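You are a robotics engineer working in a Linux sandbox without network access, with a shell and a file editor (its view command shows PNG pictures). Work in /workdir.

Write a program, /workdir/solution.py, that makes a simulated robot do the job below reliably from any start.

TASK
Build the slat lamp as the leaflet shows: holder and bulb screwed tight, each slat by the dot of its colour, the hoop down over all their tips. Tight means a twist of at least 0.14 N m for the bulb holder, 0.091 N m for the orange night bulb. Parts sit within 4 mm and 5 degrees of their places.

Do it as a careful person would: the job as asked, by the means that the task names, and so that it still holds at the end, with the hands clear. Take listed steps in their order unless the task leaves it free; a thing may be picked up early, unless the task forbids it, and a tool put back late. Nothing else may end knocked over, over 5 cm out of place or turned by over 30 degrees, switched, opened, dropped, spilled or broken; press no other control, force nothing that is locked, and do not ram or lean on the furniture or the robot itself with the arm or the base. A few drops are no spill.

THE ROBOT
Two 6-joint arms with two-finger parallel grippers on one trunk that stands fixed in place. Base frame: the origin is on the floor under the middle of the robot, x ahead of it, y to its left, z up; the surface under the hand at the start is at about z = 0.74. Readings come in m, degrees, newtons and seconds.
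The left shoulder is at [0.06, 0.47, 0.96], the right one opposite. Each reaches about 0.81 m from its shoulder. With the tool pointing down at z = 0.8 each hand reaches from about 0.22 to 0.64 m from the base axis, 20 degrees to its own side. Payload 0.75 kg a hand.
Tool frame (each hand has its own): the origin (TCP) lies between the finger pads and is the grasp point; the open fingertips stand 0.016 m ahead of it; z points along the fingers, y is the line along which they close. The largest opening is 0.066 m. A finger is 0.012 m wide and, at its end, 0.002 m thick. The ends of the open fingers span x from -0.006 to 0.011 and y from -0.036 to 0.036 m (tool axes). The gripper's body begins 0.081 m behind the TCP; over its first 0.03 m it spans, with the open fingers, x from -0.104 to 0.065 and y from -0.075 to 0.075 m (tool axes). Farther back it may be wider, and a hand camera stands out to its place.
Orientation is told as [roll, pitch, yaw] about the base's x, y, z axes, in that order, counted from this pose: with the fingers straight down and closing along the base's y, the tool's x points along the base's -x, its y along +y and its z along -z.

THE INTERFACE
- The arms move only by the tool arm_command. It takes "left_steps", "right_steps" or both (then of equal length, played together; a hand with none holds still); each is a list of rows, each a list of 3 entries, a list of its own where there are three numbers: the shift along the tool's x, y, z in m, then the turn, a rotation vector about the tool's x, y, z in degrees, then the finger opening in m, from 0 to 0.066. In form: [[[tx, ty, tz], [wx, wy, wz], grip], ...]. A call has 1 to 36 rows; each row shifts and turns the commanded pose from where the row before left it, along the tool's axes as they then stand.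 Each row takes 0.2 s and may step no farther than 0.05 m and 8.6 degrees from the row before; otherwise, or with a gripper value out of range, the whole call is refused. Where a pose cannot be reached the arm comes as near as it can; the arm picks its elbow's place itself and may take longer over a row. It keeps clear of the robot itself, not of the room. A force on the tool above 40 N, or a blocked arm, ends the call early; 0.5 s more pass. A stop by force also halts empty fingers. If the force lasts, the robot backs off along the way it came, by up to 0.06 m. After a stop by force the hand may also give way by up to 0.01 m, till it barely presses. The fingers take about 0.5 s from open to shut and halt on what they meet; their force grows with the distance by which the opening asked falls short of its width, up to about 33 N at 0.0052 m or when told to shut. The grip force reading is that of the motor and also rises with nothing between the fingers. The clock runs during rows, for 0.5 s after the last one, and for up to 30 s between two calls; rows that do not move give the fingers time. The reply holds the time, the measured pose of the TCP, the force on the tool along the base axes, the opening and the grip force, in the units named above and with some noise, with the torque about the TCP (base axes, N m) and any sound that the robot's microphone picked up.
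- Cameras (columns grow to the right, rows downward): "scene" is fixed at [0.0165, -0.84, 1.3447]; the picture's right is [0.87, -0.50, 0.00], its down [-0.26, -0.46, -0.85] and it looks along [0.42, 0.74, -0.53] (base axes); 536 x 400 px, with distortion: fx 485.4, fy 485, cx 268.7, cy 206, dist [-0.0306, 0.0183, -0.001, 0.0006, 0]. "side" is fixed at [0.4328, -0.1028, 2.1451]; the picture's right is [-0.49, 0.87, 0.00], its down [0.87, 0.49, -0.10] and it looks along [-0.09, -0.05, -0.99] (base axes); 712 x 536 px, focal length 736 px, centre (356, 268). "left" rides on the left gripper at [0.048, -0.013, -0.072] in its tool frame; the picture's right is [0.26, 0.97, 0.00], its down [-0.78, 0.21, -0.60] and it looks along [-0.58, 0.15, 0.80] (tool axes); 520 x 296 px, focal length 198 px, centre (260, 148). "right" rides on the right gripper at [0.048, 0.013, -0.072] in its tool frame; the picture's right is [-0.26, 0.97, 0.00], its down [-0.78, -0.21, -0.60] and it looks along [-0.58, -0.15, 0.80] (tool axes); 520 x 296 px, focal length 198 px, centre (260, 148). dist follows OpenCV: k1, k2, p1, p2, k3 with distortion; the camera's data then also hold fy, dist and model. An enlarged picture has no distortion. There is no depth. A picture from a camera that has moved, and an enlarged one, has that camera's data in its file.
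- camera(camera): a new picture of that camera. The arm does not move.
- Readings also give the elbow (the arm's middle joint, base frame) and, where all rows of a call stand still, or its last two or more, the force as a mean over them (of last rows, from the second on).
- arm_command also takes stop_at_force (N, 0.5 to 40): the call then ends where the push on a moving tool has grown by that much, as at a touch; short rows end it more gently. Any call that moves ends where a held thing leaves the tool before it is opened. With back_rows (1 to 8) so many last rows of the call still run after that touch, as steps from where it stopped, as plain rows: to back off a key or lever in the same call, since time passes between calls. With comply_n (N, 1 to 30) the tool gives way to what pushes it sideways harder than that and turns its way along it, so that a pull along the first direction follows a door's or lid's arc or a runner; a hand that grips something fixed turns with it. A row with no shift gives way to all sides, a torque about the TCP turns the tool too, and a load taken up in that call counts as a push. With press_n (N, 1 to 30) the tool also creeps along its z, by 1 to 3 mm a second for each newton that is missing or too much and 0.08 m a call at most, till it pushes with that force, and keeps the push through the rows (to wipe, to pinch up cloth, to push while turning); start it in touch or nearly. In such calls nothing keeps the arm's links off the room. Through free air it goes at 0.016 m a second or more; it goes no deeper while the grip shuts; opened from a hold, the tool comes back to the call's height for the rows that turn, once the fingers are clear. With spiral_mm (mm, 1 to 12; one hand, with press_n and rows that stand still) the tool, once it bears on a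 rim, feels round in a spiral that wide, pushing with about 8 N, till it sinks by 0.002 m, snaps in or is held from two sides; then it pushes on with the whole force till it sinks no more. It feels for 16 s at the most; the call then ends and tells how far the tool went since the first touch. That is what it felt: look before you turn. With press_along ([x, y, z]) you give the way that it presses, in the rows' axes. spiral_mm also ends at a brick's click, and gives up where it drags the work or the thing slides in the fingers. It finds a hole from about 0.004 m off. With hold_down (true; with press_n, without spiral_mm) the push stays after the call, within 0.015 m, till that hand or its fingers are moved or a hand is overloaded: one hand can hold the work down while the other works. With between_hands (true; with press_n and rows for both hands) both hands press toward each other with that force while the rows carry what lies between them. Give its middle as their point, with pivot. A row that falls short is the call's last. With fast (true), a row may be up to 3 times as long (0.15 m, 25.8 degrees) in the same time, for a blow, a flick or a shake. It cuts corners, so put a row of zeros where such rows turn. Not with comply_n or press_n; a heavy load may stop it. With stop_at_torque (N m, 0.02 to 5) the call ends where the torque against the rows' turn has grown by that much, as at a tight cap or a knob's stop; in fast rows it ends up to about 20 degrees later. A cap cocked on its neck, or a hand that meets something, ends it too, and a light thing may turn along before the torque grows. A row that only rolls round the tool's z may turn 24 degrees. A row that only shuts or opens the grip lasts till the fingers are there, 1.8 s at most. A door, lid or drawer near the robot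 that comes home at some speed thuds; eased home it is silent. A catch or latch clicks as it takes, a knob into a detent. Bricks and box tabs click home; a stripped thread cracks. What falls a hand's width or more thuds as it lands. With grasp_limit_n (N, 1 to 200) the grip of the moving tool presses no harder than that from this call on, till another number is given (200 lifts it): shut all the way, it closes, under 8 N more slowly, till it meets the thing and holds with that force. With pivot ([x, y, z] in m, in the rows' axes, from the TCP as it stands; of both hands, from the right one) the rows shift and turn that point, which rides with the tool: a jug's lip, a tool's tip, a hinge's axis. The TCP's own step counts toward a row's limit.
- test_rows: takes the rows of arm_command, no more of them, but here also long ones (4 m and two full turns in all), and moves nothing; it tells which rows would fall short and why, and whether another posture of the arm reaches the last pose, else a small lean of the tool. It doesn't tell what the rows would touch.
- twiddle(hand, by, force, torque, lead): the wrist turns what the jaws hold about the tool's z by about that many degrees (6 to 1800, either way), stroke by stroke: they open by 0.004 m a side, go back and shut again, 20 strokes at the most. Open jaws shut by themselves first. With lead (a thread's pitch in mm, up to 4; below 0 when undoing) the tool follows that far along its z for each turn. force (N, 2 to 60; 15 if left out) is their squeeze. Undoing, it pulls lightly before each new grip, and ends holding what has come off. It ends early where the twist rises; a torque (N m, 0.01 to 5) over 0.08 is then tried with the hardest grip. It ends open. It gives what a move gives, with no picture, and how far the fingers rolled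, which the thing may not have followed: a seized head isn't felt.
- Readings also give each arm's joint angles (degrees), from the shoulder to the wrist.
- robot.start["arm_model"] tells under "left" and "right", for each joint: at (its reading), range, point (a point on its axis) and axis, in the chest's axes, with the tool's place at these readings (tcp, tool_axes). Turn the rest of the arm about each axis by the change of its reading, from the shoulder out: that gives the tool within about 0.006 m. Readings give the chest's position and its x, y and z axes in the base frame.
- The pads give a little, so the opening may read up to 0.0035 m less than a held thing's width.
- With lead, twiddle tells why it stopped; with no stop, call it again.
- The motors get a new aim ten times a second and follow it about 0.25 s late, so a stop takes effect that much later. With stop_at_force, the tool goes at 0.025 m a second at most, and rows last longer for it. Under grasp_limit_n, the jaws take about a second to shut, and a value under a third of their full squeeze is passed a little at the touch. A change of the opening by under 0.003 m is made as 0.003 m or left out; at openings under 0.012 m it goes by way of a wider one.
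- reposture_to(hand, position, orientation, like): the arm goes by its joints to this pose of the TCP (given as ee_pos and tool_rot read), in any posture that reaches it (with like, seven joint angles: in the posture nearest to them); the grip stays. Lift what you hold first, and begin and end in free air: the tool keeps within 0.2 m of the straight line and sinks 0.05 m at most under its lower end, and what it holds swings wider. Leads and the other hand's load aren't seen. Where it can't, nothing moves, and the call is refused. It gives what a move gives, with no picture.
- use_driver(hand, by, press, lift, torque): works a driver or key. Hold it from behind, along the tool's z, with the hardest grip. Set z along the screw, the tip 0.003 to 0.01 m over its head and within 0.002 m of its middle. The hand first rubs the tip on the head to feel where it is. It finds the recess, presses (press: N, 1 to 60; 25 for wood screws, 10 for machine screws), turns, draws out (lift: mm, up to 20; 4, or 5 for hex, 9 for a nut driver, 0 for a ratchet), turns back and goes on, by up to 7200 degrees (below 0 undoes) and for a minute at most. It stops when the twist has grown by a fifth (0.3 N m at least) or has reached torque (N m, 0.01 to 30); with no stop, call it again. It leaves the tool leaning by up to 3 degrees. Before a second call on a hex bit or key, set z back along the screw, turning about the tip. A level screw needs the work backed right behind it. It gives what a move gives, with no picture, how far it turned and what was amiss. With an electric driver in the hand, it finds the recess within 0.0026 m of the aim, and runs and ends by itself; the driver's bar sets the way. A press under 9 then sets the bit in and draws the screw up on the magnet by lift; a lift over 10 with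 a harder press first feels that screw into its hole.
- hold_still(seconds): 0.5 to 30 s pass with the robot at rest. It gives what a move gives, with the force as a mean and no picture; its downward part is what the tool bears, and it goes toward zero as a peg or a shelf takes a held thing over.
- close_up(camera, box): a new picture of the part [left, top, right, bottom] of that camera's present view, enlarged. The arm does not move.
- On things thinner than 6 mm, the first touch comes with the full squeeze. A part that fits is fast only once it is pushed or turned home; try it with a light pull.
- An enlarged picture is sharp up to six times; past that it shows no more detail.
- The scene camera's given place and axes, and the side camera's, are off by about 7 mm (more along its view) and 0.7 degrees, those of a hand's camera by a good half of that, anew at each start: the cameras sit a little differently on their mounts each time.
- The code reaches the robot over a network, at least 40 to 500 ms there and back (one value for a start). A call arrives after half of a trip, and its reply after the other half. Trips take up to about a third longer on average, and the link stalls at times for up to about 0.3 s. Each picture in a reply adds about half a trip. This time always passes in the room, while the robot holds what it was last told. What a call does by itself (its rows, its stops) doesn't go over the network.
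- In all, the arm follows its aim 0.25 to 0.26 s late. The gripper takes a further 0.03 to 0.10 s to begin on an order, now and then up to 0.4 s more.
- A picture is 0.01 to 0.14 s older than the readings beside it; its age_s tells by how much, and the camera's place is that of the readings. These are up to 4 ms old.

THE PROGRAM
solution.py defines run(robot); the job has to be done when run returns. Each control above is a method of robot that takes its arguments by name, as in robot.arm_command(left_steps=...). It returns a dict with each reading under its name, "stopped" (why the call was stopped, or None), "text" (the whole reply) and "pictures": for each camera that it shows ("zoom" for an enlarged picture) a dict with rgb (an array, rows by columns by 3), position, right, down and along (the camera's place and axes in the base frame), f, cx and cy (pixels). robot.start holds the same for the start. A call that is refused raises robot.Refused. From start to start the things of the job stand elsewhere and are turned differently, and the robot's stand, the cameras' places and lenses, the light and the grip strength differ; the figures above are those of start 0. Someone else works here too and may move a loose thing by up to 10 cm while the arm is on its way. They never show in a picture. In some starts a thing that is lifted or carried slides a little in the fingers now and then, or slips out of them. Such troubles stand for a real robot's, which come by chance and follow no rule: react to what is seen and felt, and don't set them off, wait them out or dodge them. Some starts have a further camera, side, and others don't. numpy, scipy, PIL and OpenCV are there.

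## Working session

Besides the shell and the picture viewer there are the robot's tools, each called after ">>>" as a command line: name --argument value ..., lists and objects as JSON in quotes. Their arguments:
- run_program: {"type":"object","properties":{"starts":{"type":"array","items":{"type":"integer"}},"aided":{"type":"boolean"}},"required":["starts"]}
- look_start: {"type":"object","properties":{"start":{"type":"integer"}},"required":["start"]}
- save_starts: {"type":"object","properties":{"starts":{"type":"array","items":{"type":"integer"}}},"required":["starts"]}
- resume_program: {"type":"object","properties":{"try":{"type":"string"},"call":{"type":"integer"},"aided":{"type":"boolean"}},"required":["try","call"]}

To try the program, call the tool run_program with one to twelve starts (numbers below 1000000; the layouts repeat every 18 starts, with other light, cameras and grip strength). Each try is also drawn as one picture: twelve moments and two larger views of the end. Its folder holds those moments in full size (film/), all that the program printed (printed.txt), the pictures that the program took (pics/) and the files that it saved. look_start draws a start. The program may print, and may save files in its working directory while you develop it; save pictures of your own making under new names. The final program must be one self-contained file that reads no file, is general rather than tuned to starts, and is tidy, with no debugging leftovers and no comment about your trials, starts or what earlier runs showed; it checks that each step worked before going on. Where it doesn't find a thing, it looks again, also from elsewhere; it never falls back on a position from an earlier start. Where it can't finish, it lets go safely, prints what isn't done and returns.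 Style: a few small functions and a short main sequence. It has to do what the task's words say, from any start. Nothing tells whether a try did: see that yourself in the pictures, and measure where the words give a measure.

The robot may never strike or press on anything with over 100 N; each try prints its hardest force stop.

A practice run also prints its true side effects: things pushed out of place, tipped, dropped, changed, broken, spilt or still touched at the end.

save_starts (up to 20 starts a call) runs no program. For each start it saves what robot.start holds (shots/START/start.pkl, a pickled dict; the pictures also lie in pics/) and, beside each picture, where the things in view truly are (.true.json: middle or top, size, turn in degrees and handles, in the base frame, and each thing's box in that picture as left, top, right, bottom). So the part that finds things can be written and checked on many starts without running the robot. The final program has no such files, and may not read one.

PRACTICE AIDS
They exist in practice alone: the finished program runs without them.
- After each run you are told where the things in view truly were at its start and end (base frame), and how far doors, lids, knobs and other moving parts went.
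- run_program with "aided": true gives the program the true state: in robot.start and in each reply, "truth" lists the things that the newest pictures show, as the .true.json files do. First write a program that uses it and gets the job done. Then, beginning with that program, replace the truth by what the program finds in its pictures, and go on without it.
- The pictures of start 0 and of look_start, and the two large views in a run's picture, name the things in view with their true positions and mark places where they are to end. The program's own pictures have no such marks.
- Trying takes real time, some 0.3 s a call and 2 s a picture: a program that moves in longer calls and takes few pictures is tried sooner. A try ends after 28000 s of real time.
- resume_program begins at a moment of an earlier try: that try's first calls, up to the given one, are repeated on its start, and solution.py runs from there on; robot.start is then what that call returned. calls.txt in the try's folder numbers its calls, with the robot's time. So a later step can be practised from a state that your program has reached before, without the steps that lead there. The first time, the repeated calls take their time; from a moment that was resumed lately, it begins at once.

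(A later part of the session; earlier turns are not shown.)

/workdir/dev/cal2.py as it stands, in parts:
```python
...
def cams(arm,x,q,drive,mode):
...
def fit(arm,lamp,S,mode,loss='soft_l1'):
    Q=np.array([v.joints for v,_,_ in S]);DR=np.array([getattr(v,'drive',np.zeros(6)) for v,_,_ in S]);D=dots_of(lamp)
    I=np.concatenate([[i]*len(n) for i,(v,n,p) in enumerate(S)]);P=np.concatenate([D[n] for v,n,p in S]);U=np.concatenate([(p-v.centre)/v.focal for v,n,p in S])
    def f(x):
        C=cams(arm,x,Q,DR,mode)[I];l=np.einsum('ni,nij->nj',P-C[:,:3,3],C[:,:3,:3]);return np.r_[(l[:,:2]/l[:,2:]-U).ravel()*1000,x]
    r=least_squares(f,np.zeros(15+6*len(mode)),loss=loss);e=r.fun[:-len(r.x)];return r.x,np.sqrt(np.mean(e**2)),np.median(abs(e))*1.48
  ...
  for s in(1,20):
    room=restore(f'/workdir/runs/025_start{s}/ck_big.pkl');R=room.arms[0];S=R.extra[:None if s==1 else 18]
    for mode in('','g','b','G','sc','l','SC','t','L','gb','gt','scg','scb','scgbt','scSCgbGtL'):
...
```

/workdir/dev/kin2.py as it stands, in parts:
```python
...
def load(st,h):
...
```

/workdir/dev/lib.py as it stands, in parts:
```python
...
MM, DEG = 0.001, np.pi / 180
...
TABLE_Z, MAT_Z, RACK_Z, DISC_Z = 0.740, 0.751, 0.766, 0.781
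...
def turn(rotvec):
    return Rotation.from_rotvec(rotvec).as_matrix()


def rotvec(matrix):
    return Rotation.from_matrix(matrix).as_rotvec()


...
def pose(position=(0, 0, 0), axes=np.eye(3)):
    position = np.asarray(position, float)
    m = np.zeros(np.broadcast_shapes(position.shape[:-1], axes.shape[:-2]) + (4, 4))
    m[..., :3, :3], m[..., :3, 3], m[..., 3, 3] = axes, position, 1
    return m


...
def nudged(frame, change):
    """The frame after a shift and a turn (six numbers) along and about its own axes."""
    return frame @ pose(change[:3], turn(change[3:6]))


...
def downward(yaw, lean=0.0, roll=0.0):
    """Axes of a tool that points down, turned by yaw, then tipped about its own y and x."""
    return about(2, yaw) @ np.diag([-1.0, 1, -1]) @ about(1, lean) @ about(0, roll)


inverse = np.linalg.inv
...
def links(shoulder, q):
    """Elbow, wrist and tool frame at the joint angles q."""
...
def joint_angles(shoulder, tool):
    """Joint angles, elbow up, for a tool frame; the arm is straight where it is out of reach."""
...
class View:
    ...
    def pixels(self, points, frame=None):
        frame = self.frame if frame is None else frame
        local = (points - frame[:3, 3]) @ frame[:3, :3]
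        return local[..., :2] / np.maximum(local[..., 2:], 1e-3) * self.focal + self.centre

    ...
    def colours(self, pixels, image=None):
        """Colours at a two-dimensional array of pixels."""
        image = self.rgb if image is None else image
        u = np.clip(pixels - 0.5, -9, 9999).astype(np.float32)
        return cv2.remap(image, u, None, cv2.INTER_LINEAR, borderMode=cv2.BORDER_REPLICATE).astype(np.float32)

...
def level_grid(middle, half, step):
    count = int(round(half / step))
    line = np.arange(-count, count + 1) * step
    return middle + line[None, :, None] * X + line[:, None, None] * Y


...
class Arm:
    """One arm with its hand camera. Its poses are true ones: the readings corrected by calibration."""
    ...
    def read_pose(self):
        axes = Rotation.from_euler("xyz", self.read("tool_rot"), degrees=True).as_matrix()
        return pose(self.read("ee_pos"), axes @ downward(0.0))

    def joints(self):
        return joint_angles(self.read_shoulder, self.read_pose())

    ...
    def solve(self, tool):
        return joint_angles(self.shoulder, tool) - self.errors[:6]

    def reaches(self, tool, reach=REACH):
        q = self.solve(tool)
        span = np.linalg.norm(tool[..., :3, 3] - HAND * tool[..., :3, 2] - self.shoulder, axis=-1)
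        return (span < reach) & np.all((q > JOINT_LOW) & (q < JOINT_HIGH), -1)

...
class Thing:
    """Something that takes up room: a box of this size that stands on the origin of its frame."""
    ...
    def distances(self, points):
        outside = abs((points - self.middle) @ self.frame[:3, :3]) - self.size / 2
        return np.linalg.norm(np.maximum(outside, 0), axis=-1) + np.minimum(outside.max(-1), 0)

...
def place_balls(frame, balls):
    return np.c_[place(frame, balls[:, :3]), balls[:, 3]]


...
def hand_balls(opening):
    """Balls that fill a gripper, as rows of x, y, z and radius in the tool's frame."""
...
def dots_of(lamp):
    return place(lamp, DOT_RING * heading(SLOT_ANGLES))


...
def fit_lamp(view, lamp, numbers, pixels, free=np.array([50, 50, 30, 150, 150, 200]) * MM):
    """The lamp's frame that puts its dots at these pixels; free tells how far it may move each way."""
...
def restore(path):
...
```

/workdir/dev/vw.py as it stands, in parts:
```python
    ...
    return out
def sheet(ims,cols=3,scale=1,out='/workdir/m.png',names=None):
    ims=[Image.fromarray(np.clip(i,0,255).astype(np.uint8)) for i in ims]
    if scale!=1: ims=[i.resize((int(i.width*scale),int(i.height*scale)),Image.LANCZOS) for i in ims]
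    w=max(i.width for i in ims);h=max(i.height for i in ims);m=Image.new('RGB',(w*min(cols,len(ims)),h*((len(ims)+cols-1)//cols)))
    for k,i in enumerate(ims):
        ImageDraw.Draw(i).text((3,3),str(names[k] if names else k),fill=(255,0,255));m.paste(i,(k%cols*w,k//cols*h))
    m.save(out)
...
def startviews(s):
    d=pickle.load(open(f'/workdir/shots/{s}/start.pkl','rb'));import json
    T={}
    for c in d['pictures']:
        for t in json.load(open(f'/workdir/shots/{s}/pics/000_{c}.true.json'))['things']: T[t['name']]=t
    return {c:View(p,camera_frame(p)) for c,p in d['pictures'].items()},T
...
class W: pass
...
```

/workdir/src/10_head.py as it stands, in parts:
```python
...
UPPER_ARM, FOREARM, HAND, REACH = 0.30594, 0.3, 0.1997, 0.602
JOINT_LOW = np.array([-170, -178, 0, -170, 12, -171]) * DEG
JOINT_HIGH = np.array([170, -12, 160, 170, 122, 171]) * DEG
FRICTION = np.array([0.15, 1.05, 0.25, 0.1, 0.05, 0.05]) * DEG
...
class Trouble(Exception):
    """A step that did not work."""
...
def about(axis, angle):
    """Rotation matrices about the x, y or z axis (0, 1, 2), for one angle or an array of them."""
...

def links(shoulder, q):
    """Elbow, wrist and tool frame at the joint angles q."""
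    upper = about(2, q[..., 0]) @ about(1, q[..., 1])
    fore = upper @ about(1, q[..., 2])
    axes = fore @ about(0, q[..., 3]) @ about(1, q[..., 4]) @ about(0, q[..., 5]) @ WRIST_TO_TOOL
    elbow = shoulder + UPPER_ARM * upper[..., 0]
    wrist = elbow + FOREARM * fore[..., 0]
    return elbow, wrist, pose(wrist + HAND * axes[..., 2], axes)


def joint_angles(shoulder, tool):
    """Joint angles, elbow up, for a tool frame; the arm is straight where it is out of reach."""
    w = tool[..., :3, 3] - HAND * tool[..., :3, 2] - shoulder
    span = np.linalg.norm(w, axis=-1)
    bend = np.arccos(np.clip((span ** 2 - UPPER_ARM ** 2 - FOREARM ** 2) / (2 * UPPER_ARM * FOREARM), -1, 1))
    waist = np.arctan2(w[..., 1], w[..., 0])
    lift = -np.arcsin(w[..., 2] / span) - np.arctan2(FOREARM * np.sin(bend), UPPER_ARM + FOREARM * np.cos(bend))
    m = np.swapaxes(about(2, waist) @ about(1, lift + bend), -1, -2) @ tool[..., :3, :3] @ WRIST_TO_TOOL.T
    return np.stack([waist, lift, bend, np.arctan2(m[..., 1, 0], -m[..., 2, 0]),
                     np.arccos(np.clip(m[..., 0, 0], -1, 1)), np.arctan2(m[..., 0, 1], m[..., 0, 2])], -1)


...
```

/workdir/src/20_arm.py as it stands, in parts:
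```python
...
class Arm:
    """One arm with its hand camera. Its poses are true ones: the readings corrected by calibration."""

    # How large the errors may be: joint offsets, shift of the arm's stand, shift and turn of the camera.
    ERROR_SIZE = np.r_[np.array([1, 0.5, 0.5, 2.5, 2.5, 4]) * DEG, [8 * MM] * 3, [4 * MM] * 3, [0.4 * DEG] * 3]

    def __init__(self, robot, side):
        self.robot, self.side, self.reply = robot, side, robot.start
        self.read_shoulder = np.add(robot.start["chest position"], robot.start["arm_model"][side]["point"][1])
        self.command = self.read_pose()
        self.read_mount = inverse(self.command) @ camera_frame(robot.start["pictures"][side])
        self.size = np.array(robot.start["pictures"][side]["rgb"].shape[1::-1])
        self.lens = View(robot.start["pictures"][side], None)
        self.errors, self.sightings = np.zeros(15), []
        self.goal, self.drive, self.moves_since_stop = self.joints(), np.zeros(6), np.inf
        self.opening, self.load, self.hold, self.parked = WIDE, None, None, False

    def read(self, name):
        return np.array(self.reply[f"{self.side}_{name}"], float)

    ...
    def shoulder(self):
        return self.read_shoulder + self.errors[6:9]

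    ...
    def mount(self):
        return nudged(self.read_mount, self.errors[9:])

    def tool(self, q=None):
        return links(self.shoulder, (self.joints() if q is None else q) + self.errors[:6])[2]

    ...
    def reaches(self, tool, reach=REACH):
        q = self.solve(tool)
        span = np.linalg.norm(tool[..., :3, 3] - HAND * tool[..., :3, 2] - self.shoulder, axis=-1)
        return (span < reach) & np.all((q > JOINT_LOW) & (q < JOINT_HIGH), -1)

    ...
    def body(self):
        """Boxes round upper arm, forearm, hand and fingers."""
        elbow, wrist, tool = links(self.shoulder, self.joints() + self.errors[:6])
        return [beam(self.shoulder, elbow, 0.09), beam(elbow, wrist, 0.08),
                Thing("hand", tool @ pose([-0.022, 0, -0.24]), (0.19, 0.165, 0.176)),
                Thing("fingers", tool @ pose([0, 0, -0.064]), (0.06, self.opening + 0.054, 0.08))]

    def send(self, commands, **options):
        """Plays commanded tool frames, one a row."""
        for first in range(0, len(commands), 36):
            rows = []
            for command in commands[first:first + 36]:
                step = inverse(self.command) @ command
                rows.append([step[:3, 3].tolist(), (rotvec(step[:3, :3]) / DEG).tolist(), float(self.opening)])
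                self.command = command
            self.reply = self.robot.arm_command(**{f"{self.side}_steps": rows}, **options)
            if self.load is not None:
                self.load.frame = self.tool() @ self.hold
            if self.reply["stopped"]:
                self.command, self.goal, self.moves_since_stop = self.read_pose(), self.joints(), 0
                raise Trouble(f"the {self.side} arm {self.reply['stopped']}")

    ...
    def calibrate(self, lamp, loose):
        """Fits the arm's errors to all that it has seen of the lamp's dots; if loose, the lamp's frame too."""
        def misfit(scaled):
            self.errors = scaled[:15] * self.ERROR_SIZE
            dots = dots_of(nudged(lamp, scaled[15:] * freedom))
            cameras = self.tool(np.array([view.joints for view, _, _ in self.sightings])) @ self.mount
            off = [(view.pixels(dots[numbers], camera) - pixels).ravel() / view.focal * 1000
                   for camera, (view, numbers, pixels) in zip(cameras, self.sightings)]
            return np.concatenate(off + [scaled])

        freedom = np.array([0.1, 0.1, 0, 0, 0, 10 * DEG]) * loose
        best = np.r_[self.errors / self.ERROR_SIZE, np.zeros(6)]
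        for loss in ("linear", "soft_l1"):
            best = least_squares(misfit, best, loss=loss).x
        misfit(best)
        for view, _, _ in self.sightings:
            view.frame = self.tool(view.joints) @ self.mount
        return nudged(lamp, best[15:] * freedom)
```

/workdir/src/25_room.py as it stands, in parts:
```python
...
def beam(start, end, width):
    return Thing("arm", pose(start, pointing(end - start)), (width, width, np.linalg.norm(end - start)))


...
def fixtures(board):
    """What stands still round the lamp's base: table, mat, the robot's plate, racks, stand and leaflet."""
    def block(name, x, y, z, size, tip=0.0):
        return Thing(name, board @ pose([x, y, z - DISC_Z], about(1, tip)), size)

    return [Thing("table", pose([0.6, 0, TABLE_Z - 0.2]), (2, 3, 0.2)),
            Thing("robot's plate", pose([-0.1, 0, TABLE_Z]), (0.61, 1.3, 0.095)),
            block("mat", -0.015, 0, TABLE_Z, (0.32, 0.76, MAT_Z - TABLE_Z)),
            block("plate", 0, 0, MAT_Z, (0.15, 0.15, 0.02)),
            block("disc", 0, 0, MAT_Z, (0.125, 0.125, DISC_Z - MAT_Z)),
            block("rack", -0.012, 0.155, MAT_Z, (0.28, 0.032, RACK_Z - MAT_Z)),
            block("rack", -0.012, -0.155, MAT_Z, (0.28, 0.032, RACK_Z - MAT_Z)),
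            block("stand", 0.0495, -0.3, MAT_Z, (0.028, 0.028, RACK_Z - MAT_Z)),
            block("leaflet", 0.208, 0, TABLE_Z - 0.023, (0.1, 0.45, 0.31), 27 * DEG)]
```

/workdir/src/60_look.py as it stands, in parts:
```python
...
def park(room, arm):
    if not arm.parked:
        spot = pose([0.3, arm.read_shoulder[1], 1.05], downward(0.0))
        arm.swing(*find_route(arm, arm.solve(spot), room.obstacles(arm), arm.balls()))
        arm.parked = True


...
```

```bash
cd /workdir && cat > dev/q.py <<'E'
from vw import *
st,log=pickle.load(open(f'/workdir/runs/025_start20/log.pkl','rb'))
class Rb: start=st
A=Arm(Rb,'right');cmd=A.read_pose()
for i,(n,k,d) in enumerate(log[:62]):
    if n=='arm_command' and 'right_steps' in k:
        c=cmd.copy();P=[]
        for r in k['right_steps']: c=c@pose(r[0],turn(np.array(r[1])*DEG));P.append(c)
        A.reply=d;m=A.read_pose();e=inverse(c)@m
        t=d['text'].split('\n');ex=[l for l in t if 'out of reach' in l]
        print(i+1,len(P),'t',d['time_s'],'cmd',(c[:3,3]*1e3).round(),'err %.0fmm %.1fdeg'%(np.linalg.norm(e[:3,3])*1e3,np.linalg.norm(rotvec(e[:3,:3]))/DEG),(A.joints()/DEG).round(),ex[0][60:] if ex else '')
        if ex:
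            import re
            r=int(re.search(r'row (\d+)',ex[0]).group(1));q=joint_angles(A.read_shoulder,P[r-1]);el,wr,T=links(A.read_shoulder,q)
            print('      at',(q/DEG).round(),'elbow',(el*1e3).round(),'wrist',(wr*1e3).round(),'tcp',(T[:3,3]*1e3).round(),'x',T[:3,0])
        cmd=m if (ex or d['stopped']) else c
E
cd dev && python3 q.py | cut -c1-230
```

```text
1 2 t 1.2 cmd [ 361. -211. 1031.] err 10mm 1.3deg [ 41. -71.  76.   0.  85.  41.] 
4 7 t 10.7 cmd [ 360. -158. 1023.] err 3mm 0.6deg [ 42. -56.  55.  10. 102.  43.] 
7 6 t 15.0 cmd [ 395. -159.  988.] err 4mm 0.6deg [ 37. -51.  55.  14.  98.  47.] 
9 36 t 24.1 cmd [ 457. -124. 1036.] err 3mm 0.4deg [  42.  -42.   28.   -2.  102. -127.] 
10 8 t 26.6 cmd [ 460. -122. 1040.] err 3mm 0.6deg [  42.  -41.   26.   -3.  102. -138.] 
12 30 t 34.5 cmd [ 214. -213.  979.] err 2mm 0.8deg [  76. -111.  142.  -74.   28. -132.] 
14 36 t 43.7 cmd [ 347. -334.  958.] err 3mm 0.7deg [  13.  -96.  122.   29.   46. -125.] 
15 7 t 46.0 cmd [ 364. -341.  959.] err 3mm 0.6deg [   6.  -93.  121.   40.   48. -122.] 
17 36 t 55.0 cmd [133. -27. 968.] err 3mm 0.4deg [102. -36.  60. -62. 112. -57.] 
18 2 t 56.3 cmd [130. -26. 968.] err 2mm 0.3deg [102. -36.  60. -62. 112. -57.] 
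20 24 t 63.0 cmd [ 263. -239. 1005.] err 2mm 0.9deg [ 68. -99. 117. -37.  59.  -9.] 
22 36 t 72.0 cmd [ 244. -380.  960.] err 2mm 1.3deg [-22. -93. 134.  50.  85. -10.] 
23 7 t 74.3 cmd [ 259. -390.  970.] err 2mm 1.1deg [-30. -92. 138.  59.  87.  -9.] 
25 25 t 81.2 cmd [ 293. -191.  958.] err 3mm 0.2deg [ 45. -93. 121.  18.  28.  96.] 
27 32 t 89.5 cmd [ 239. -364.  992.] err 1mm 0.8deg [ -14. -147.  158.   70.   51.  143.] 
29 36 t 92.3 cmd [ 153. -265.  980.] err 119mm 144.1deg [ -11. -145.  157.   66.   53.  142.] ow 5 (row 5: the arm would meet the robot's body; short by 0.006 m and 4.0 degrees)
      at [  -5. -144.  155.   60.   51.  144.] elbow [-188. -446. 1138.] wrist [ 106. -474. 1082.] tcp [ 227. -350.  983.] x [ 0.74 -0.23  0.63]
30 5 t 94.2 cmd [ 244. -367.  990.] err 1mm 0.5deg [  -9. -144.  154.   62.   49.  137.] 
32 21 t 97.1 cmd [ 313. -353.  737.] err 262mm 73.8deg [ -17. -140.  154.   66.   55.  130.] ow 3 (row 3: the arm would meet the robot's body; short by 0.003 m and 2.0 degrees)
      at [ -20. -137.  155.   69.   59.  126.] elbow [-150. -392. 1168.] wrist [ 117. -491. 1074.] tcp [ 247. -370.  982.] x [ 0.71 -0.25  0.66]
34 36 t 101.3 cmd [ 256. -378.  985.] err 14mm 159.6deg [ -15. -139.  154.   66.   54.  116.] ow 13 (row 13: the arm would meet the robot's body; short by 0.0 m and 4.0 degrees)
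      at [ -15. -139.  153.   65.   54.  103.] elbow [-164. -410. 1160.] wrist [ 117. -485. 1086.] tcp [ 249. -370.  991.] x [0.47 0.17 0.86]
35 32 t 102.4 cmd [ 240. -358.  988.] err 13mm 136.7deg [ -15. -139.  154.   66.   54.  116.] ow 1 (row 1: the arm would meet the robot's body; short by 0.001 m and 7.0 degrees)
      at [ -16. -139.  154.   67.   55.  109.] elbow [-163. -408. 1160.] wrist [ 116. -486. 1081.] tcp [ 247. -367.  988.] x [0.54 0.07 0.84]
37 12 t 104.2 cmd [ 279. -443.  952.] err 89mm 40.1deg [ -16. -139.  154.   66.   55.  116.] ow 1 (row 1: the arm would meet the robot's body; short by 0.015 m and 2.0 degrees)
      at [ -31. -141.  154.   67.   69.  111.] elbow [-142. -347. 1155.] wrist [ 107. -499. 1083.] tcp [ 241. -379.  995.] x [ 0.59 -0.06  0.81]
39 36 t 108.8 cmd [ 291. -315.  899.] err 68mm 123.6deg [   9. -125.  152.   62.   30.  175.] ow 15 (row 15: joint 6 at its end (1 is at the shoulder); short by 0.002 m and 3.0 degrees)
      at [  11. -125.  152.   60.   28. -178.] elbow [-112. -505. 1211.] wrist [ 151. -452. 1076.] tcp [ 270. -346.  956.] x [ 0.74 -0.66  0.15]
40 5 t 110.7 cmd [ 269. -347.  952.] err 5mm 1.0deg [   9. -124.  152.   66.   29.  175.] 
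42 30 t 118.2 cmd [ 308. -421. 1040.] err 1mm 1.7deg [-24. -86. 110.  48. 101.  49.] 
44 23 t 122.9 cmd [ 273. -369.  920.] err 40mm 25.0deg [-32. -91. 147.  73.  81.  75.] ow 15 (row 15: the arm would meet the robot's body; short by 0.008 m and 5.0 degrees)
      at [-33. -89. 150.  75.  80.  75.] elbow [  65. -473. 1266.] wrist [ 186. -552. 1003.] tcp [ 268. -378.  948.] x [ 0.73 -0.13  0.67]
46 17 t 127.9 cmd [ 332. -370.  979.] err 5mm 1.4deg [-12. -77. 113.  50.  89. 137.] 
48 32 t 135.9 cmd [ 243. -470.  987.] err 4mm 2.1deg [-49. -76. 128.  46. 106. -14.] 
50 35 t 141.3 cmd [ 253. -363.  972.] err 34mm 63.0deg [ -41. -104.  149.   68.   83.   69.] ow 19 (row 19: the arm would meet the robot's body; short by 0.002 m and 3.0 degrees)
      at [ -40. -106.  150.   69.   82.   72.] elbow [  -3. -417. 1255.] wrist [ 162. -555. 1045.] tcp [ 256. -394.  976.] x [0.55 0.04 0.84]
52 36 t 150.3 cmd [ 291. -535. 1079.] err 4mm 1.2deg [-36. -85.  92.  27. 115. -69.] 
53 6 t 152.4 cmd [ 292. -541. 1085.] err 4mm 1.3deg [-36. -84.  90.  26. 116. -74.] 
55 36 t 161.2 cmd [ 268. -427.  971.] err 2mm 0.5deg [-45. -91. 143.  63.  89.  66.] 
56 21 t 162.6 cmd [ 249. -415.  941.] err 32mm 64.3deg [-46. -91. 145.  65.  88.  72.] ow 2 (row 2: the arm would meet the robot's body; short by 0.002 m and 5.0 degrees)
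      at [-47. -91. 146.  65.  87.  75.] elbow [  57. -467. 1266.] wrist [ 175. -593. 1021.] tcp [ 265. -424.  965.] x [ 0.69 -0.13  0.72]
58 29 t 167.2 cmd [ 271. -189. 1117.] err 130mm 32.0deg [  36. -103.  107.    4.   74.  175.] ow 15 (row 15: joint 6 at its end (1 is at the shoulder); short by 0.016 m and 6.0 degrees)
      at [  43. -100.  101.   -3.   79. -178.] elbow [  20. -507. 1261.] wrist [ 241. -304. 1258.] tcp [ 274. -286. 1062.] x [0.74 0.65 0.18]
60 36 t 174.0 cmd [ 163. -504.  786.] err 124mm 51.8deg [-49. -64. 133.  40.  86. -10.] ow 26 (row 26: the arm would meet the robot's body; short by 0.009 m and 4.0 degrees)
      at [-52. -60. 132.  38.  85. -17.] elbow [ 155. -592. 1224.] wrist [ 209. -662.  938.] tcp [ 217. -473.  875.] x [-0.46  0.3   0.83]
61 2 t 175.3 cmd [ 224. -467.  887.] err 2mm 0.2deg [-50. -64. 133.  40.  86. -11.] 
```

```bash
cd /workdir && cat > dev/q.py <<'E'
from cal2 import *
import matplotlib;matplotlib.use('Agg');import matplotlib.pyplot as plt
fig,ax=plt.subplots(4,1,figsize=(13,9))
for j,s in enumerate((1,20)):
    room=restore(f'/workdir/runs/025_start{s}/ck_big.pkl');R=room.arms[0];S=R.extra
    x,r,m=fit(R,room.lamp,S,'gt');print(s,r,m,(x[:15]*R.ERROR_SIZE)[:6]/DEG,x[15:])
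    E=[];W=[]
    for v,n,p in S:
        C=cams(R,x,v.joints[None],v.drive[None],'gt')[0];v.frame=C
        L=fit_lamp(v,room.lamp,n,p,np.array([20*MM,20*MM,0,0,0,5*DEG]));d=inverse(room.lamp)@L
        L6=fit_lamp(v,room.lamp,n,p);res=(v.pixels(dots_of(L6))[n]-p)/v.focal*1e3
        E.append(np.r_[d[:2,3]/MM,rotvec(d[:3,:3])[2]/DEG]);W.append([np.sqrt((res**2).mean()),np.linalg.norm(C[:3,3]-L[:3,3]),len(n)/10])
    ax[2*j].plot(E,'.-');ax[2*j].legend(['x','y','yaw']);ax[2*j+1].plot(W,'.-');ax[2*j+1].legend(['rms6','dist','n/10'])
plt.savefig('/workdir/m.png',dpi=75)
E
cd dev && rm -f ../m.png && python3 q.py | cut -c1-230
```

```text
Traceback (most recent call last):
  File "/workdir/dev/q.py", line 2, in <module>
    import matplotlib;matplotlib.use('Agg');import matplotlib.pyplot as plt
    ^^^^^^^^^^^^^^^^^
ModuleNotFoundError: No module named 'matplotlib'
```

View /workdir/m.png

```text
The path /workdir/m.png does not exist. Please provide a valid path.
```

```bash
cd /workdir && cat dev/plot.py; cat > dev/q.py <<'E'
from cal2 import *
for j,s in enumerate((1,20)):
    room=restore(f'/workdir/runs/025_start{s}/ck_big.pkl');R=room.arms[0];S=R.extra
    x,r,m=fit(R,room.lamp,S,'gt');print(s,r,m,(x[:15]*R.ERROR_SIZE)[:6]/DEG,x[15:])
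    E=[];W=[]
    for v,n,p in S:
        C=cams(R,x,v.joints[None],v.drive[None],'gt')[0];v.frame=C
        L=fit_lamp(v,room.lamp,n,p,np.array([20*MM,20*MM,0,0,0,5*DEG]));d=inverse(room.lamp)@L
        L6=fit_lamp(v,room.lamp,n,p);res=(v.pixels(dots_of(L6))[n]-p)/v.focal*1e3
        E.append(np.r_[d[:2,3]/MM*10,rotvec(d[:3,:3])[2]/DEG*10,np.sqrt((res**2).mean())*10,np.linalg.norm(C[:3,3]-L[:3,3])*100,len(n)])
    for row in np.array(E).T: print(''.join(f'{a:3.0f}' for a in row))
E
cd dev && python3 q.py | cut -c1-230
```

```text
import numpy as np, cv2
def plots(series,out,cols=3,w=400,h=260):
    rows=(len(series)+cols-1)//cols;im=np.full((rows*h,cols*w,3),255,np.uint8)
    for k,(name,curves) in enumerate(series):
        a=np.vstack([np.c_[x,y] for x,y in curves]);lo=a.min(0);hi=a.max(0)+1e-9;o=np.array([k%cols*w,k//cols*h])
        f=lambda p:(o+[35,h-25]+(p-lo)/(hi-lo)*[w-50,-(h-45)]).astype(int)
        for (x,y),c in zip(curves,[(255,0,0),(0,0,255),(0,150,0),(0,0,0),(200,0,200),(0,160,220)]*5):
            P=f(np.c_[x,y]);cv2.polylines(im,[P],False,c,1)
            for p in P: cv2.circle(im,tuple(p),2,c,-1)
        cv2.putText(im,f'{name} x[{lo[0]:.2f},{hi[0]:.2f}] y[{lo[1]:.2f},{hi[1]:.2f}]',tuple(o+[5,13]),0,0.42,(0,0,0))
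        if lo[1]<0<hi[1]: cv2.line(im,tuple(f(np.array([lo[0],0]))),tuple(f(np.array([hi[0],0]))),(180,180,180))
    cv2.imwrite(out,im)
1 0.8366134981766943 0.7459089788743639 [ 0.11  0.54  0.14 -0.05  2.02 -0.77] [ 0.   -0.14  0.03 -0.11 -0.2   0.25  0.11 -1.04  0.03  0.    0.    0.  ]
  1 -2 -6 -1 -1 -1  2 -0  1 -1 -1 -3 -2 -1 -1  0  2  1 -2  2  2  1 -1 -2 -2 -2  1 -2 -2  2  1  1 -2  1 -1 -1 -1  3 -1 -2 -3 -0  2  1  2  0  1 -1  1 -1  1  0  1 -8  2 -2 -2 -3 -1  2  0  4  1  0  2 -1 -1 -1  0 -1
 -0  1  8 -2  2  0  1 -3 -1  1 -0  4  1  0 -2 -0 -1  0  2 -0 -3  1  4 -1 -1  1 -1  2  2  1 -1  1  2  0  1 -2  1 -1  1 -1  2 -2  0  1 -1  1  2 -1  0 -1 -3 -2 -0  6  0  0  1  2  1 -1 -2  2 -1  1 -1  0 -2 -2  2  0
 -0  0  0 -0 -0  0  0 -0 -0  0 -0  0  0  1 -1 -0  0  0  0  0 -0 -0  0  0 -0  0  0 -0  0 -0 -0 -0  0 -0  0  0  0 -0  0 -0  0 -0 -0 -0 -0  0 -0  0 -0  0 -0  0 -0 -0 -0 -0  0 -0 -0  0 -0  1  0  0 -0  0  0  0 -0  0
  2  1  1  1  4  1  2  1  1  1  1  5  1  2  2  2  0  1  0  1  2  1  1  2  1  1  1  2  1  3  2  1  1  1  2  2  1  1  2  1  1  1  1  1  1  1  1  4  2  1  2  2  1  1  2  1  1  1  1  1  1  3  2  1  1  1  2  2  2  1
 29 29 36 36 19 24 20 29 25 30 30 20 30 25 24 16 24 25 25 24 14 20 29 16 35 36 25 17 24 16 17 30 35 35 17 20 30 20 17 30 30 30 30 20 25 24 25 16 16 16 13 20 20 36 14 36 24 29 25 16 25 24 24 20 25 30 17 19 16 20
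 11 10 10 10  9 10 10 11  9 11 10 11  9 10 10  9 10  9  9  8  8  9  9  9 10 10 10 10 10 11  9 11 10 11  9  9 10  9 10 10 10 11  9  9 10  9 10 10 10 10  7  9 10 10  9 10  9 11 10  8 11 10  9 10 10  9 10  9  9  9
20 0.607741733461192 0.5537221277071513 [-0.39 -0.87 -0.02 -1.84 -0.31  1.65] [ 0.    0.06 -0.05 -0.02 -0.01  0.05 -0.17  2.6  -0.11  0.    0.    0.  ]
 -6 -2 -0  0 -0  0  1  1  2  3 -0 -3  2 -1  0  1 -0  2  1 -1 -0  1  1 -1 -0  5 -1  2  1  1  1 -1 -2 -1  3  3  0 -0  0 -3 -0 -1  1 -0  2  1  0  3  1  0 -2  0  0 -2  2 -1  1 -1  0
 -2  3  2 -1 -4 -2 -2 -1 -5  3  3  0 -1  0 -1 -1 -0  1 -3  0  2 -0 -5 -0 -1 -1  0 -2 -1 -0 -0  1  1  1  1 -3  2 -1  1  0 -2 -2 -3  1 -3 -1  0  0  1 -0 -1  1  1  0  1  0  1 -0 -2
  0  0  0  0  0  0 -0  0 -0  0 -0 -0  0  0  0  0 -0  0 -0  0 -0 -0  0  0  0  0  0 -0  0  0 -0 -0 -0  0  0 -0 -0  0  0 -0 -0  0  0  0  0 -0 -0  0 -0  0  0  0 -0  0  0  0 -0  0 -0
  1  1  1  2  1  1  1  1  1  1  1  3  2  2  2  2  2  1  1  2  1  3  1  2  1  1  3  1  2  1  1  1  2  2  1  1  2  1  2  3  2  2  3  1  1  1  2  1  2  2  1  1  3  1  1  2  2  3  1
 44 44 44 39 47 41 51 44 61 45 47 16 25 25 20 20 20 25 30 25 25 17 36 20 36 30 17 30 20 30 31 30 25 20 30 36 17 36 17 17 36 25 25 30 30 36 25 30 20 25 36 30 17 30 25 17 20 17 36
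 10 10 10  9 10  8  8  9  9  7  6 10  9  9  9 10 10 10 10  9  9  8 10  9 10 10 10 10  9  9 10 10  9 10 10  7  9 10  8  9  8  8 11 10 10  9 10 10  9  8 10  9  9 10 10 10  9  9  7
```

```bash
cd /workdir && cat > dev/q.py <<'E'
from cal2 import *
def tools(arm,x,q,mode): return cams(arm,x,q,np.zeros(6),mode)@inverse(nudged(arm.read_mount,(x[:15]*arm.ERROR_SIZE)[9:]))
for j,s in enumerate((1,20)):
    room=restore(f'/workdir/runs/025_start{s}/ck_big.pkl');R=room.arms[0];S=R.extra;R.errors[:]=0
    rng=np.random.default_rng(0);n=600
    T=pose(room.lamp[:3,3]+np.c_[rng.uniform(-.06,.06,(n,2)),rng.uniform(.03,.12,n)],downward(rng.uniform(0,6.28,n),rng.uniform(0,.7,n)));T=T[R.reaches(T)];q=R.solve(T)
    T2=pose(room.lamp[:3,3]+np.c_[rng.uniform(-.13,.1,n),rng.uniform(-.4,-.15,n),rng.uniform(0,.1,n)],downward(rng.uniform(0,6.28,n),rng.uniform(0,.7,n)));T2=T2[R.reaches(T2)];q2=R.solve(T2)
    X0=fit(R,room.lamp,S+R.sightings,'gt')[0];ref=tools(R,X0,q,'gt');ref2=tools(R,X0,q2,'gt')
    print(s,(X0[:15]*R.ERROR_SIZE)[6:12]/MM,(X0[:15]*R.ERROR_SIZE)[12:]/DEG)
    for name,SS in(('cal10',R.sightings),('rand10',S[20:30]),('rand10b',S[30:40]),('rand16',S[40:56])):
        for mode in('','t','gt'):
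            x,r,m=fit(R,room.lamp,SS,mode);d=(tools(R,x,q,mode)-ref)[:,:3,3]/MM;d2=(tools(R,x,q2,mode)-ref2)[:,:3,3]/MM
            a=rotvec(tools(R,x,q,mode)[:,:3,:3]@np.swapaxes(ref[:,:3,:3],1,2))/DEG
            print('  ',name,mode.ljust(2),'%.2f'%r,'mean',d.mean(0),'sd',d.std(0),'far rms',np.sqrt((d2**2).mean(0)),'ang',np.sqrt((a**2).mean(0)))
E
cd dev && python3 q.py | cut -c1-230
```

```text
1 [-0.71 -0.26  0.27  1.49 -1.19 -0.49] [-0.   -0.19 -0.16]
   cal10    0.64 mean [ 0.33 -0.26  1.22] sd [0.18 0.19 0.16] far rms [0.31 0.16 0.36] ang [0.21 0.07 0.03]
   cal10 t  0.63 mean [ 0.26 -0.15  1.25] sd [0.17 0.17 0.12] far rms [0.17 0.15 0.79] ang [0.12 0.04 0.02]
   cal10 gt 0.43 mean [ 0.21 -0.08  2.58] sd [0.19 0.25 0.17] far rms [0.71 0.53 1.84] ang [0.24 0.14 0.07]
   rand10    0.72 mean [0.4  0.05 0.49] sd [0.16 0.08 0.2 ] far rms [0.75 0.15 0.68] ang [0.03 0.25 0.02]
   rand10 t  0.66 mean [0.14 0.14 0.05] sd [0.09 0.07 0.2 ] far rms [0.4  0.31 0.43] ang [0.07 0.09 0.01]
   rand10 gt 0.50 mean [0.21 0.17 0.49] sd [0.09 0.08 0.29] far rms [0.3  0.37 1.02] ang [0.07 0.1  0.04]
   rand10b    0.79 mean [ 0.34 -0.09  0.31] sd [0.18 0.1  0.17] far rms [0.36 0.15 0.37] ang [0.07 0.23 0.02]
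   rand10b t  0.71 mean [-0.02  0.1   0.14] sd [0.09 0.15 0.14] far rms [0.33 0.28 0.76] ang [0.11 0.06 0.02]
   rand10b gt 0.60 mean [ 0.05  0.05 -0.11] sd [0.11 0.13 0.1 ] far rms [0.84 0.18 0.62] ang [0.09 0.04 0.03]
   rand16    0.86 mean [0.38 0.11 0.08] sd [0.2  0.11 0.23] far rms [1.41 0.24 0.49] ang [0.06 0.27 0.03]
   rand16 t  0.80 mean [ 0.05  0.04 -0.15] sd [0.13 0.09 0.18] far rms [0.9  0.2  0.34] ang [0.03 0.07 0.02]
   rand16 gt 0.72 mean [-0.   -0.05 -0.49] sd [0.11 0.1  0.05] far rms [0.71 0.22 0.87] ang [0.05 0.06 0.02]
20 [ 0.31  2.92 -1.24 -1.    3.73 -9.  ] [0.24 0.33 0.26]
   cal10    0.84 mean [-1.13 -0.09  0.66] sd [0.44 0.23 0.48] far rms [1.48 0.56 0.9 ] ang [0.16 0.79 0.07]
   cal10 t  0.61 mean [-0.32  0.12  0.57] sd [0.19 0.12 0.15] far rms [1.13 0.34 0.97] ang [0.08 0.19 0.02]
   cal10 gt 0.40 mean [-0.33 -0.09  0.21] sd [0.17 0.17 0.14] far rms [0.2  0.26 0.52] ang [0.06 0.11 0.02]
   rand10    0.70 mean [-0.72  0.23 -0.47] sd [0.32 0.19 0.33] far rms [1.21 0.33 0.39] ang [0.15 0.51 0.02]
   rand10 t  0.47 mean [-0.05 -0.15  0.11] sd [0.08 0.11 0.05] far rms [0.38 0.36 0.13] ang [0.08 0.03 0.02]
   rand10 gt 0.46 mean [-0.19 -0.26  1.  ] sd [0.15 0.18 0.13] far rms [0.3  0.7  0.61] ang [0.13 0.06 0.02]
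   rand10b    0.82 mean [-0.64  0.15 -0.37] sd [0.32 0.12 0.35] far rms [0.68 0.18 0.55] ang [0.13 0.58 0.03]
   rand10b t  0.37 mean [ 0.26 -0.03  0.21] sd [0.08 0.07 0.07] far rms [0.52 0.26 0.11] ang [0.02 0.07 0.03]
   rand10b gt 0.29 mean [ 0.22 -0.09  0.31] sd [0.1  0.09 0.18] far rms [0.26 0.44 0.23] ang [0.03 0.04 0.06]
   rand16    0.86 mean [-0.86  0.15 -0.31] sd [0.28 0.09 0.36] far rms [0.44 0.11 0.6 ] ang [0.12 0.61 0.  ]
   rand16 t  0.49 mean [ 0.   -0.   -0.17] sd [0.04 0.08 0.04] far rms [0.24 0.12 0.38] ang [0.02 0.02 0.01]
   rand16 gt 0.47 mean [-0.01 -0.04 -0.01] sd [0.05 0.11 0.11] far rms [0.25 0.3  0.46] ang [0.04 0.01 0.01]
```

```bash
cd /workdir && cat > dev/q.py <<'E'
from vw import *
import re
ok=[];bad=[]
for s in (1,20):
  st,log=pickle.load(open(f'/workdir/runs/025_start{s}/log.pkl','rb'))
  class Rb: start=st
  A=Arm(Rb,'right');cmd=A.read_pose()
  for i,(n,k,d) in enumerate(log):
    if n=='arm_command' and 'right_steps' in k:
        c=cmd.copy();P=[]
        for r in k['right_steps']: c=c@pose(r[0],turn(np.array(r[1])*DEG));P.append(c)
        A.reply=d;m=A.read_pose()
        ex=[l for l in d['text'].split('\n') if 'out of reach' in l]
        if ex:
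            keys=[k for k in d if not k.startswith(('left','right'))]
            r=int(re.search(r'row (\d+)',ex[0]).group(1))
            if 'body' in ex[0]: bad.append(P[r-1])
            ok+=P[:r-1]
        else: ok+=P
        cmd=m if (ex or d['stopped']) else c
print(keys)
sh=A.read_shoulder
def feat(T):
    q=joint_angles(sh,T);el,wr,_=links(sh,q);b=place_balls(T,hand_balls(.066))
    def seg(a,c):
        t=np.clip((b[:,:3]-a)@(c-a)/((c-a)@(c-a)),0,1);return (np.linalg.norm(b[:,:3]-a-t[:,None]*(c-a),axis=1)-b[:,3]).min()*1e3
    pl=Thing("robot's plate", pose([-0.1, 0, TABLE_Z]), (0.61, 1.3, 0.095))
    return [q[2]/DEG,seg(sh,el),seg(sh-.12*Z,sh),(pl.distances(b[:,:3])-b[:,3]).min()*1e3,np.linalg.norm(wr-sh)*1e3]
print(np.array([feat(T) for T in bad]).round())
F=np.array([feat(T) for T in ok]);print(np.sort(F,axis=0)[[0,3,10,30,100]].round(),np.sort(F[:,0])[-5:])
E
cd dev && python3 q.py | cut -c1-230
```

```text
['stopped', 'text', 'time_s', 'chest position', 'chest axes', 'pictures']
[[155.  48.  48. 121. 130.]
 [155.  43.  43. 114. 129.]
 [153.  43.  43. 107. 139.]
 [154.  40.  40. 105. 134.]
 [154.  29.  29. 112. 135.]
 [150.  74.  66.  57. 156.]
 [150.  67.  66.  79. 158.]
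 [146.  75.  72.  71. 179.]
 [132. 108. 105.  11. 244.]]
[[ 18.  40.  40.  21. 117.]
 [ 20.  40.  40.  23. 119.]
 [ 23.  45.  45.  27. 123.]
 [ 27.  53.  53.  35. 135.]
 [ 31.  83.  83.  47. 184.]] [157.1  157.31 157.59 157.68 157.68]
```

```bash
cd /workdir && cat > dev/q.py <<'E'
from vw import *
ims=[]
for s in range(0,18,2):
    V,T=startviews(s);v=V['scene'];v.smooth=v.rgb
    c=np.array(T['slotted lamp base']['centre']);g=level_grid(np.r_[c[:2],.76]-[0,.03,0],.55,1.7*MM)[:,150:-190]
    ims.append(np.rot90(v.colours(v.pixels(g)).transpose(1,0,2),2))
sheet(ims,2,1,names=range(0,18,2))
E
cd dev && rm -f ../m.png && python3 q.py
```

```text
(no output)
```

View /workdir/m.png

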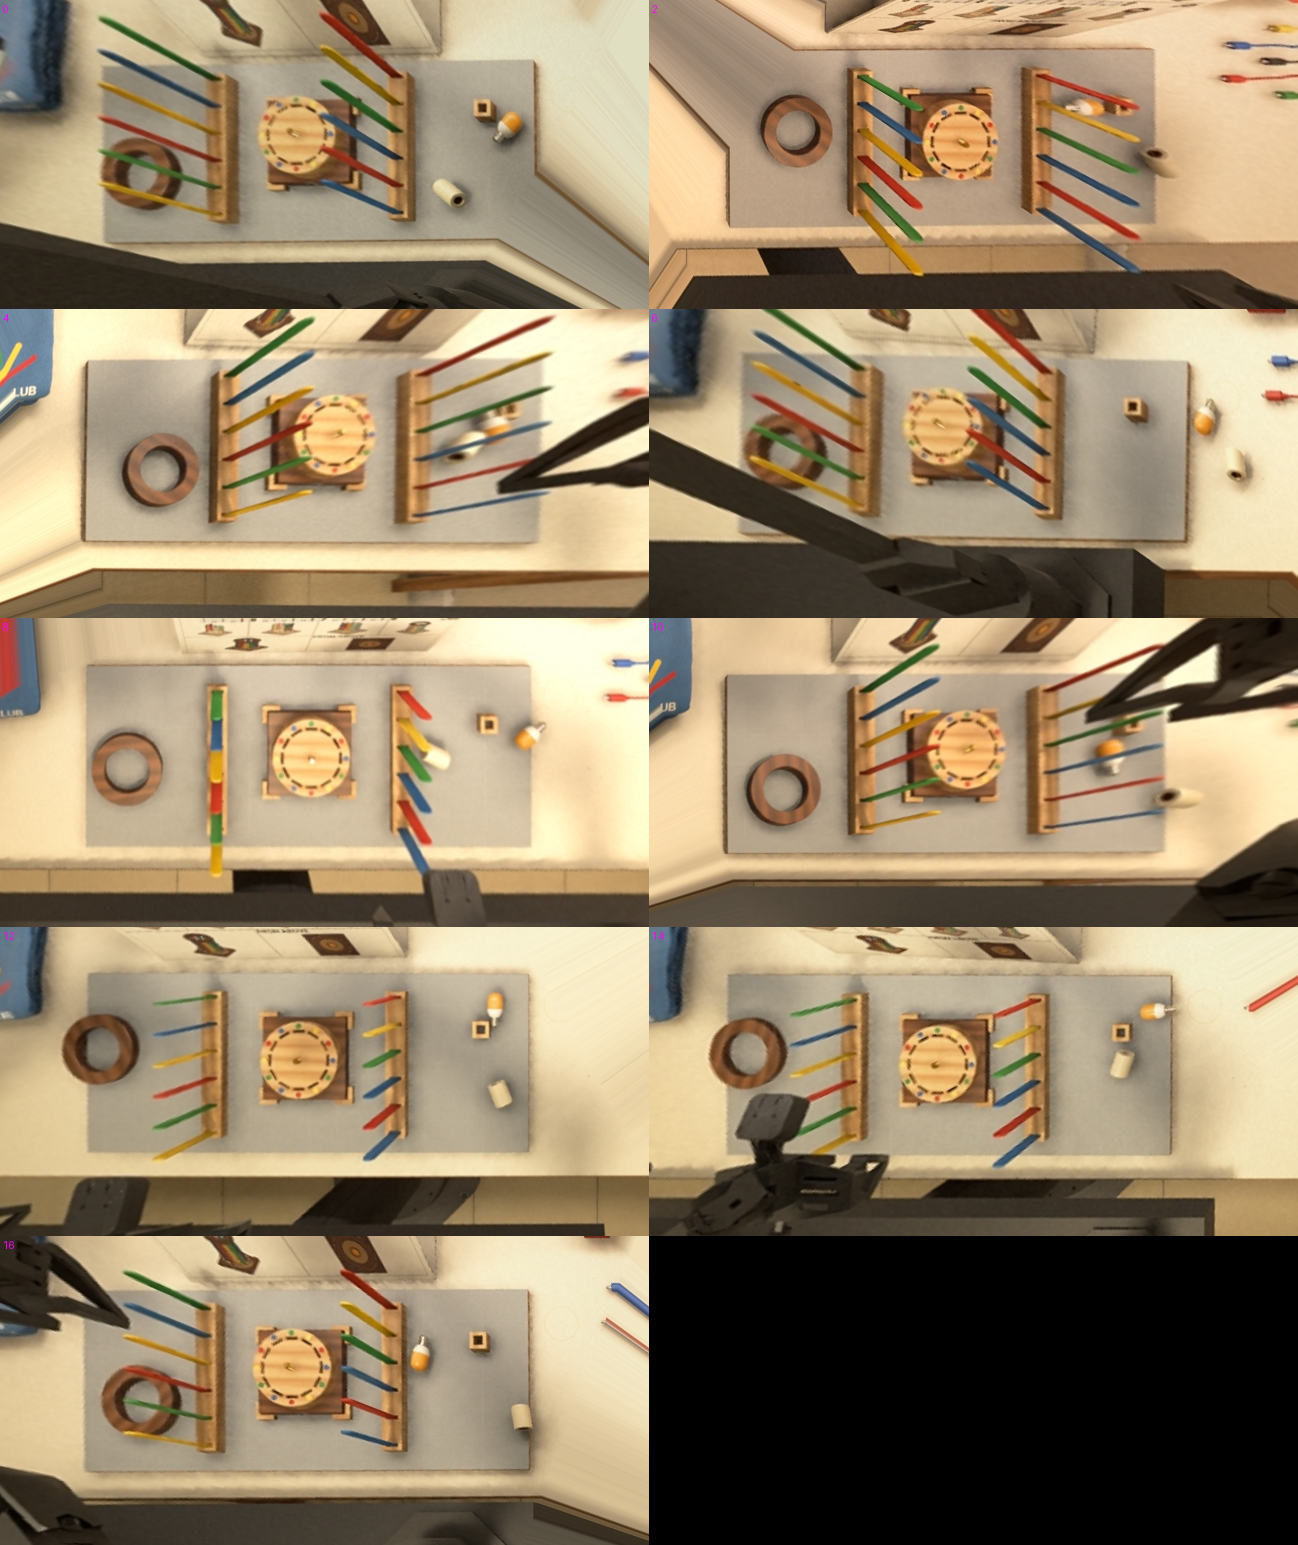

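```bash
cd /workdir && cp -r src dev/src_old2 && python3 - <<'E'
import re
def sub(f,a,b,n=1):
    s=open(f).read();assert s.count(a)>=1,(f,a);open(f,'w').write(s.replace(a,b))
h='src/10_head.py'
sub(h,'[170, -12, 160, 170, 122, 171]','[170, -12, 143, 170, 122, 171]')
sub(h,'''def links(shoulder, q):
    """Elbow, wrist and tool frame at the joint angles q."""
    upper = about(2, q[..., 0]) @ about(1, q[..., 1])''','''def links(shoulder, q):
    """Elbow, wrist and tool frame at the joint angles q, given the frame in which the shoulder is fixed."""
    upper = shoulder[:3, :3] @ about(2, q[..., 0]) @ about(1, q[..., 1])''')
sub(h,'elbow = shoulder + UPPER_ARM','elbow = shoulder[:3, 3] + UPPER_ARM')
sub(h,'''    w = tool[..., :3, 3] - HAND * tool[..., :3, 2] - shoulder
''','''    tool = inverse(shoulder) @ tool
    w = tool[..., :3, 3] - HAND * tool[..., :3, 2]
''')
a='src/20_arm.py'
sub(a,'''    # How large the errors may be: joint offsets, shift of the arm's stand, shift and turn of the camera.
    ERROR_SIZE = np.r_[np.array([1, 0.5, 0.5, 2.5, 2.5, 4]) * DEG, [8 * MM] * 3, [4 * MM] * 3, [0.4 * DEG] * 3]
''','''    # How large the errors may be: joint offsets, shift and turn of the shoulder, shift and turn of the camera.
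    ERROR_SIZE = np.r_[np.array([1, 0.6, 0.5, 2.5, 2.5, 4]) * DEG, [8 * MM] * 3, [0.6 * DEG] * 3, [4 * MM] * 3, [0.4 * DEG] * 3]
''')
sub(a,'self.read_shoulder = np.add(robot.start["chest position"], robot.start["arm_model"][side]["point"][1])','self.read_shoulder = pose(np.add(robot.start["chest position"], robot.start["arm_model"][side]["point"][1]))')
sub(a,'np.zeros(15), []','np.zeros(18), []')
sub(a,'return self.read_shoulder + self.errors[6:9]','return nudged(self.read_shoulder, self.errors[6:12])')
sub(a,'self.errors[9:])','self.errors[12:])')
sub(a,'tool[..., :3, 2] - self.shoulder, axis','tool[..., :3, 2] - self.shoulder[:3, 3], axis')
sub(a,'beam(self.shoulder, elbow','beam(self.shoulder[:3, 3], elbow')
sub(a,'scaled[:15]','scaled[:18]');sub(a,'scaled[15:]','scaled[18:]');sub(a,'best[15:]','best[18:]')
sub(a,'''            if self.reply["stopped"]:
                self.command, self.goal, self.moves_since_stop = self.read_pose(), self.joints(), 0
                raise Trouble(f"the {self.side} arm {self.reply['stopped']}")''','''            if self.reply["stopped"] or "out of reach" in self.reply["text"]:
                self.command, self.goal, self.moves_since_stop = self.read_pose(), self.joints(), 0
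                raise Trouble(f"the {self.side} arm {self.reply['stopped'] or 'fell short'}")''')
r='src/25_room.py'
sub(r,'''pose([-0.1, 0, TABLE_Z]), (0.61, 1.3, 0.095)),''','''pose([-0.1, 0, TABLE_Z]), (0.62, 1.3, 0.1)),
            *(Thing("shoulder", pose([0.06, y, TABLE_Z]), (0.14, 0.14, 0.26)) for y in (-0.47, 0.47)),''')
sub('src/60_look.py','arm.read_shoulder[1]','arm.read_shoulder[1, 3]')
E
grep -n "def fixtures" -A 18 src/25_room.py | head -30; cat dev/feas3.py
```

```text
108:def fixtures(board):
109-    """What stands still round the lamp's base: table, mat, the robot's plate, racks, stand and leaflet."""
110-    def block(name, x, y, z, size, tip=0.0):
111-        return Thing(name, board @ pose([x, y, z - DISC_Z], about(1, tip)), size)
112-
113-    return [Thing("table", pose([0.6, 0, TABLE_Z - 0.2]), (2, 3, 0.2)),
114-            Thing("robot's plate", pose([-0.1, 0, TABLE_Z]), (0.62, 1.3, 0.1)),
115-            *(Thing("shoulder", pose([0.06, y, TABLE_Z]), (0.14, 0.14, 0.26)) for y in (-0.47, 0.47)),
116-            block("mat", -0.015, 0, TABLE_Z, (0.32, 0.76, MAT_Z - TABLE_Z)),
117-            block("plate", 0, 0, MAT_Z, (0.15, 0.15, 0.02)),
118-            block("disc", 0, 0, MAT_Z, (0.125, 0.125, DISC_Z - MAT_Z)),
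119-            block("rack", -0.012, 0.155, MAT_Z, (0.28, 0.032, RACK_Z - MAT_Z)),
120-            block("rack", -0.012, -0.155, MAT_Z, (0.28, 0.032, RACK_Z - MAT_Z)),
121-            block("stand", 0.0495, -0.3, MAT_Z, (0.028, 0.028, RACK_Z - MAT_Z)),
122-            block("leaflet", 0.208, 0, TABLE_Z - 0.023, (0.1, 0.45, 0.31), 27 * DEG)]
123-
124-
from vw import *
import time,sys
from multiprocessing import Pool
def mkroom(s):
    Rb,T=layout(s);room=Room(Rb);room.lamp=room.board=pose(np.r_[T['slotted lamp base']['centre'][:2],DISC_Z]);o=room.lamp[:3,3]
    room.parts=[Thing('slat',pose([o[0]-0.127+0.046*i,o[1]+y,MAT_Z],about(2,np.pi/2)),SLAT,c) for y,cs in((-.155,'BRBGYR'),(.155,'YGRYBG')) for i,c in enumerate(cs)]
    room.dot_colours=list('GBRYGBRYGBRY');h,b,o=T['bulb holder'],T['orange night bulb'],T['grooved hoop']
    room.parts+=[Thing('holder',lying(h['centre'],h['yaw'],.038),KINDS['holder'].size),Thing('bulb',lying(b['centre'],b['yaw']+90,.06),KINDS['bulb'].size),Thing('hoop',pose(np.r_[o['centre'][:2],MAT_Z]),KINDS['hoop'].size)]
    return room,T
def one(s):
    room,T=mkroom(s);line=f'{s:2d} ';t0=time.time()
    for P,z,zz in((room.parts[12],.0065,0),(room.parts[13],.0246,.021)):
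        line+=f'{P.name} {((P.middle-room.lamp[:3,3])[:2]/MM).round().astype(int)}'.ljust(19)
        for f in(0,1):
            P.frame=lying(P.middle,np.degrees(np.arctan2(P.frame[1,2],P.frame[0,2]))+180*f,P.size[2]);tg=room.lamp@pose(z*Z)
            m=plan_move(room.arms,P,tg,room.things());m2=plan_move(room.arms,P,tg,room.things(),rests(room,P))
            line+=f'{m.cost:4.0f}/{m2.cost:3.0f}{m2.arm.side[0]} '
        P.frame=room.lamp@pose(zz*Z)
    for k,p in enumerate(room.parts[:12]): p.frame=room.lamp@slot_frame(k)
    P=room.parts[14];tg=room.lamp@pose(.101*Z);m=plan_move(room.arms,P,tg,room.things());m2=plan_move(room.arms,P,tg,room.things(),rests(room,P))
    return line+f'hoop {m.cost:4.0f}/{m2.cost:3.0f}{m2.arm.side[0]} {np.degrees(np.arcsin(-m2.grasp.tool[2,0])):3.0f}  {time.time()-t0:.0f}s'
if __name__=='__main__':
    for l in Pool(4).map(one,range(18)): print(l)
```

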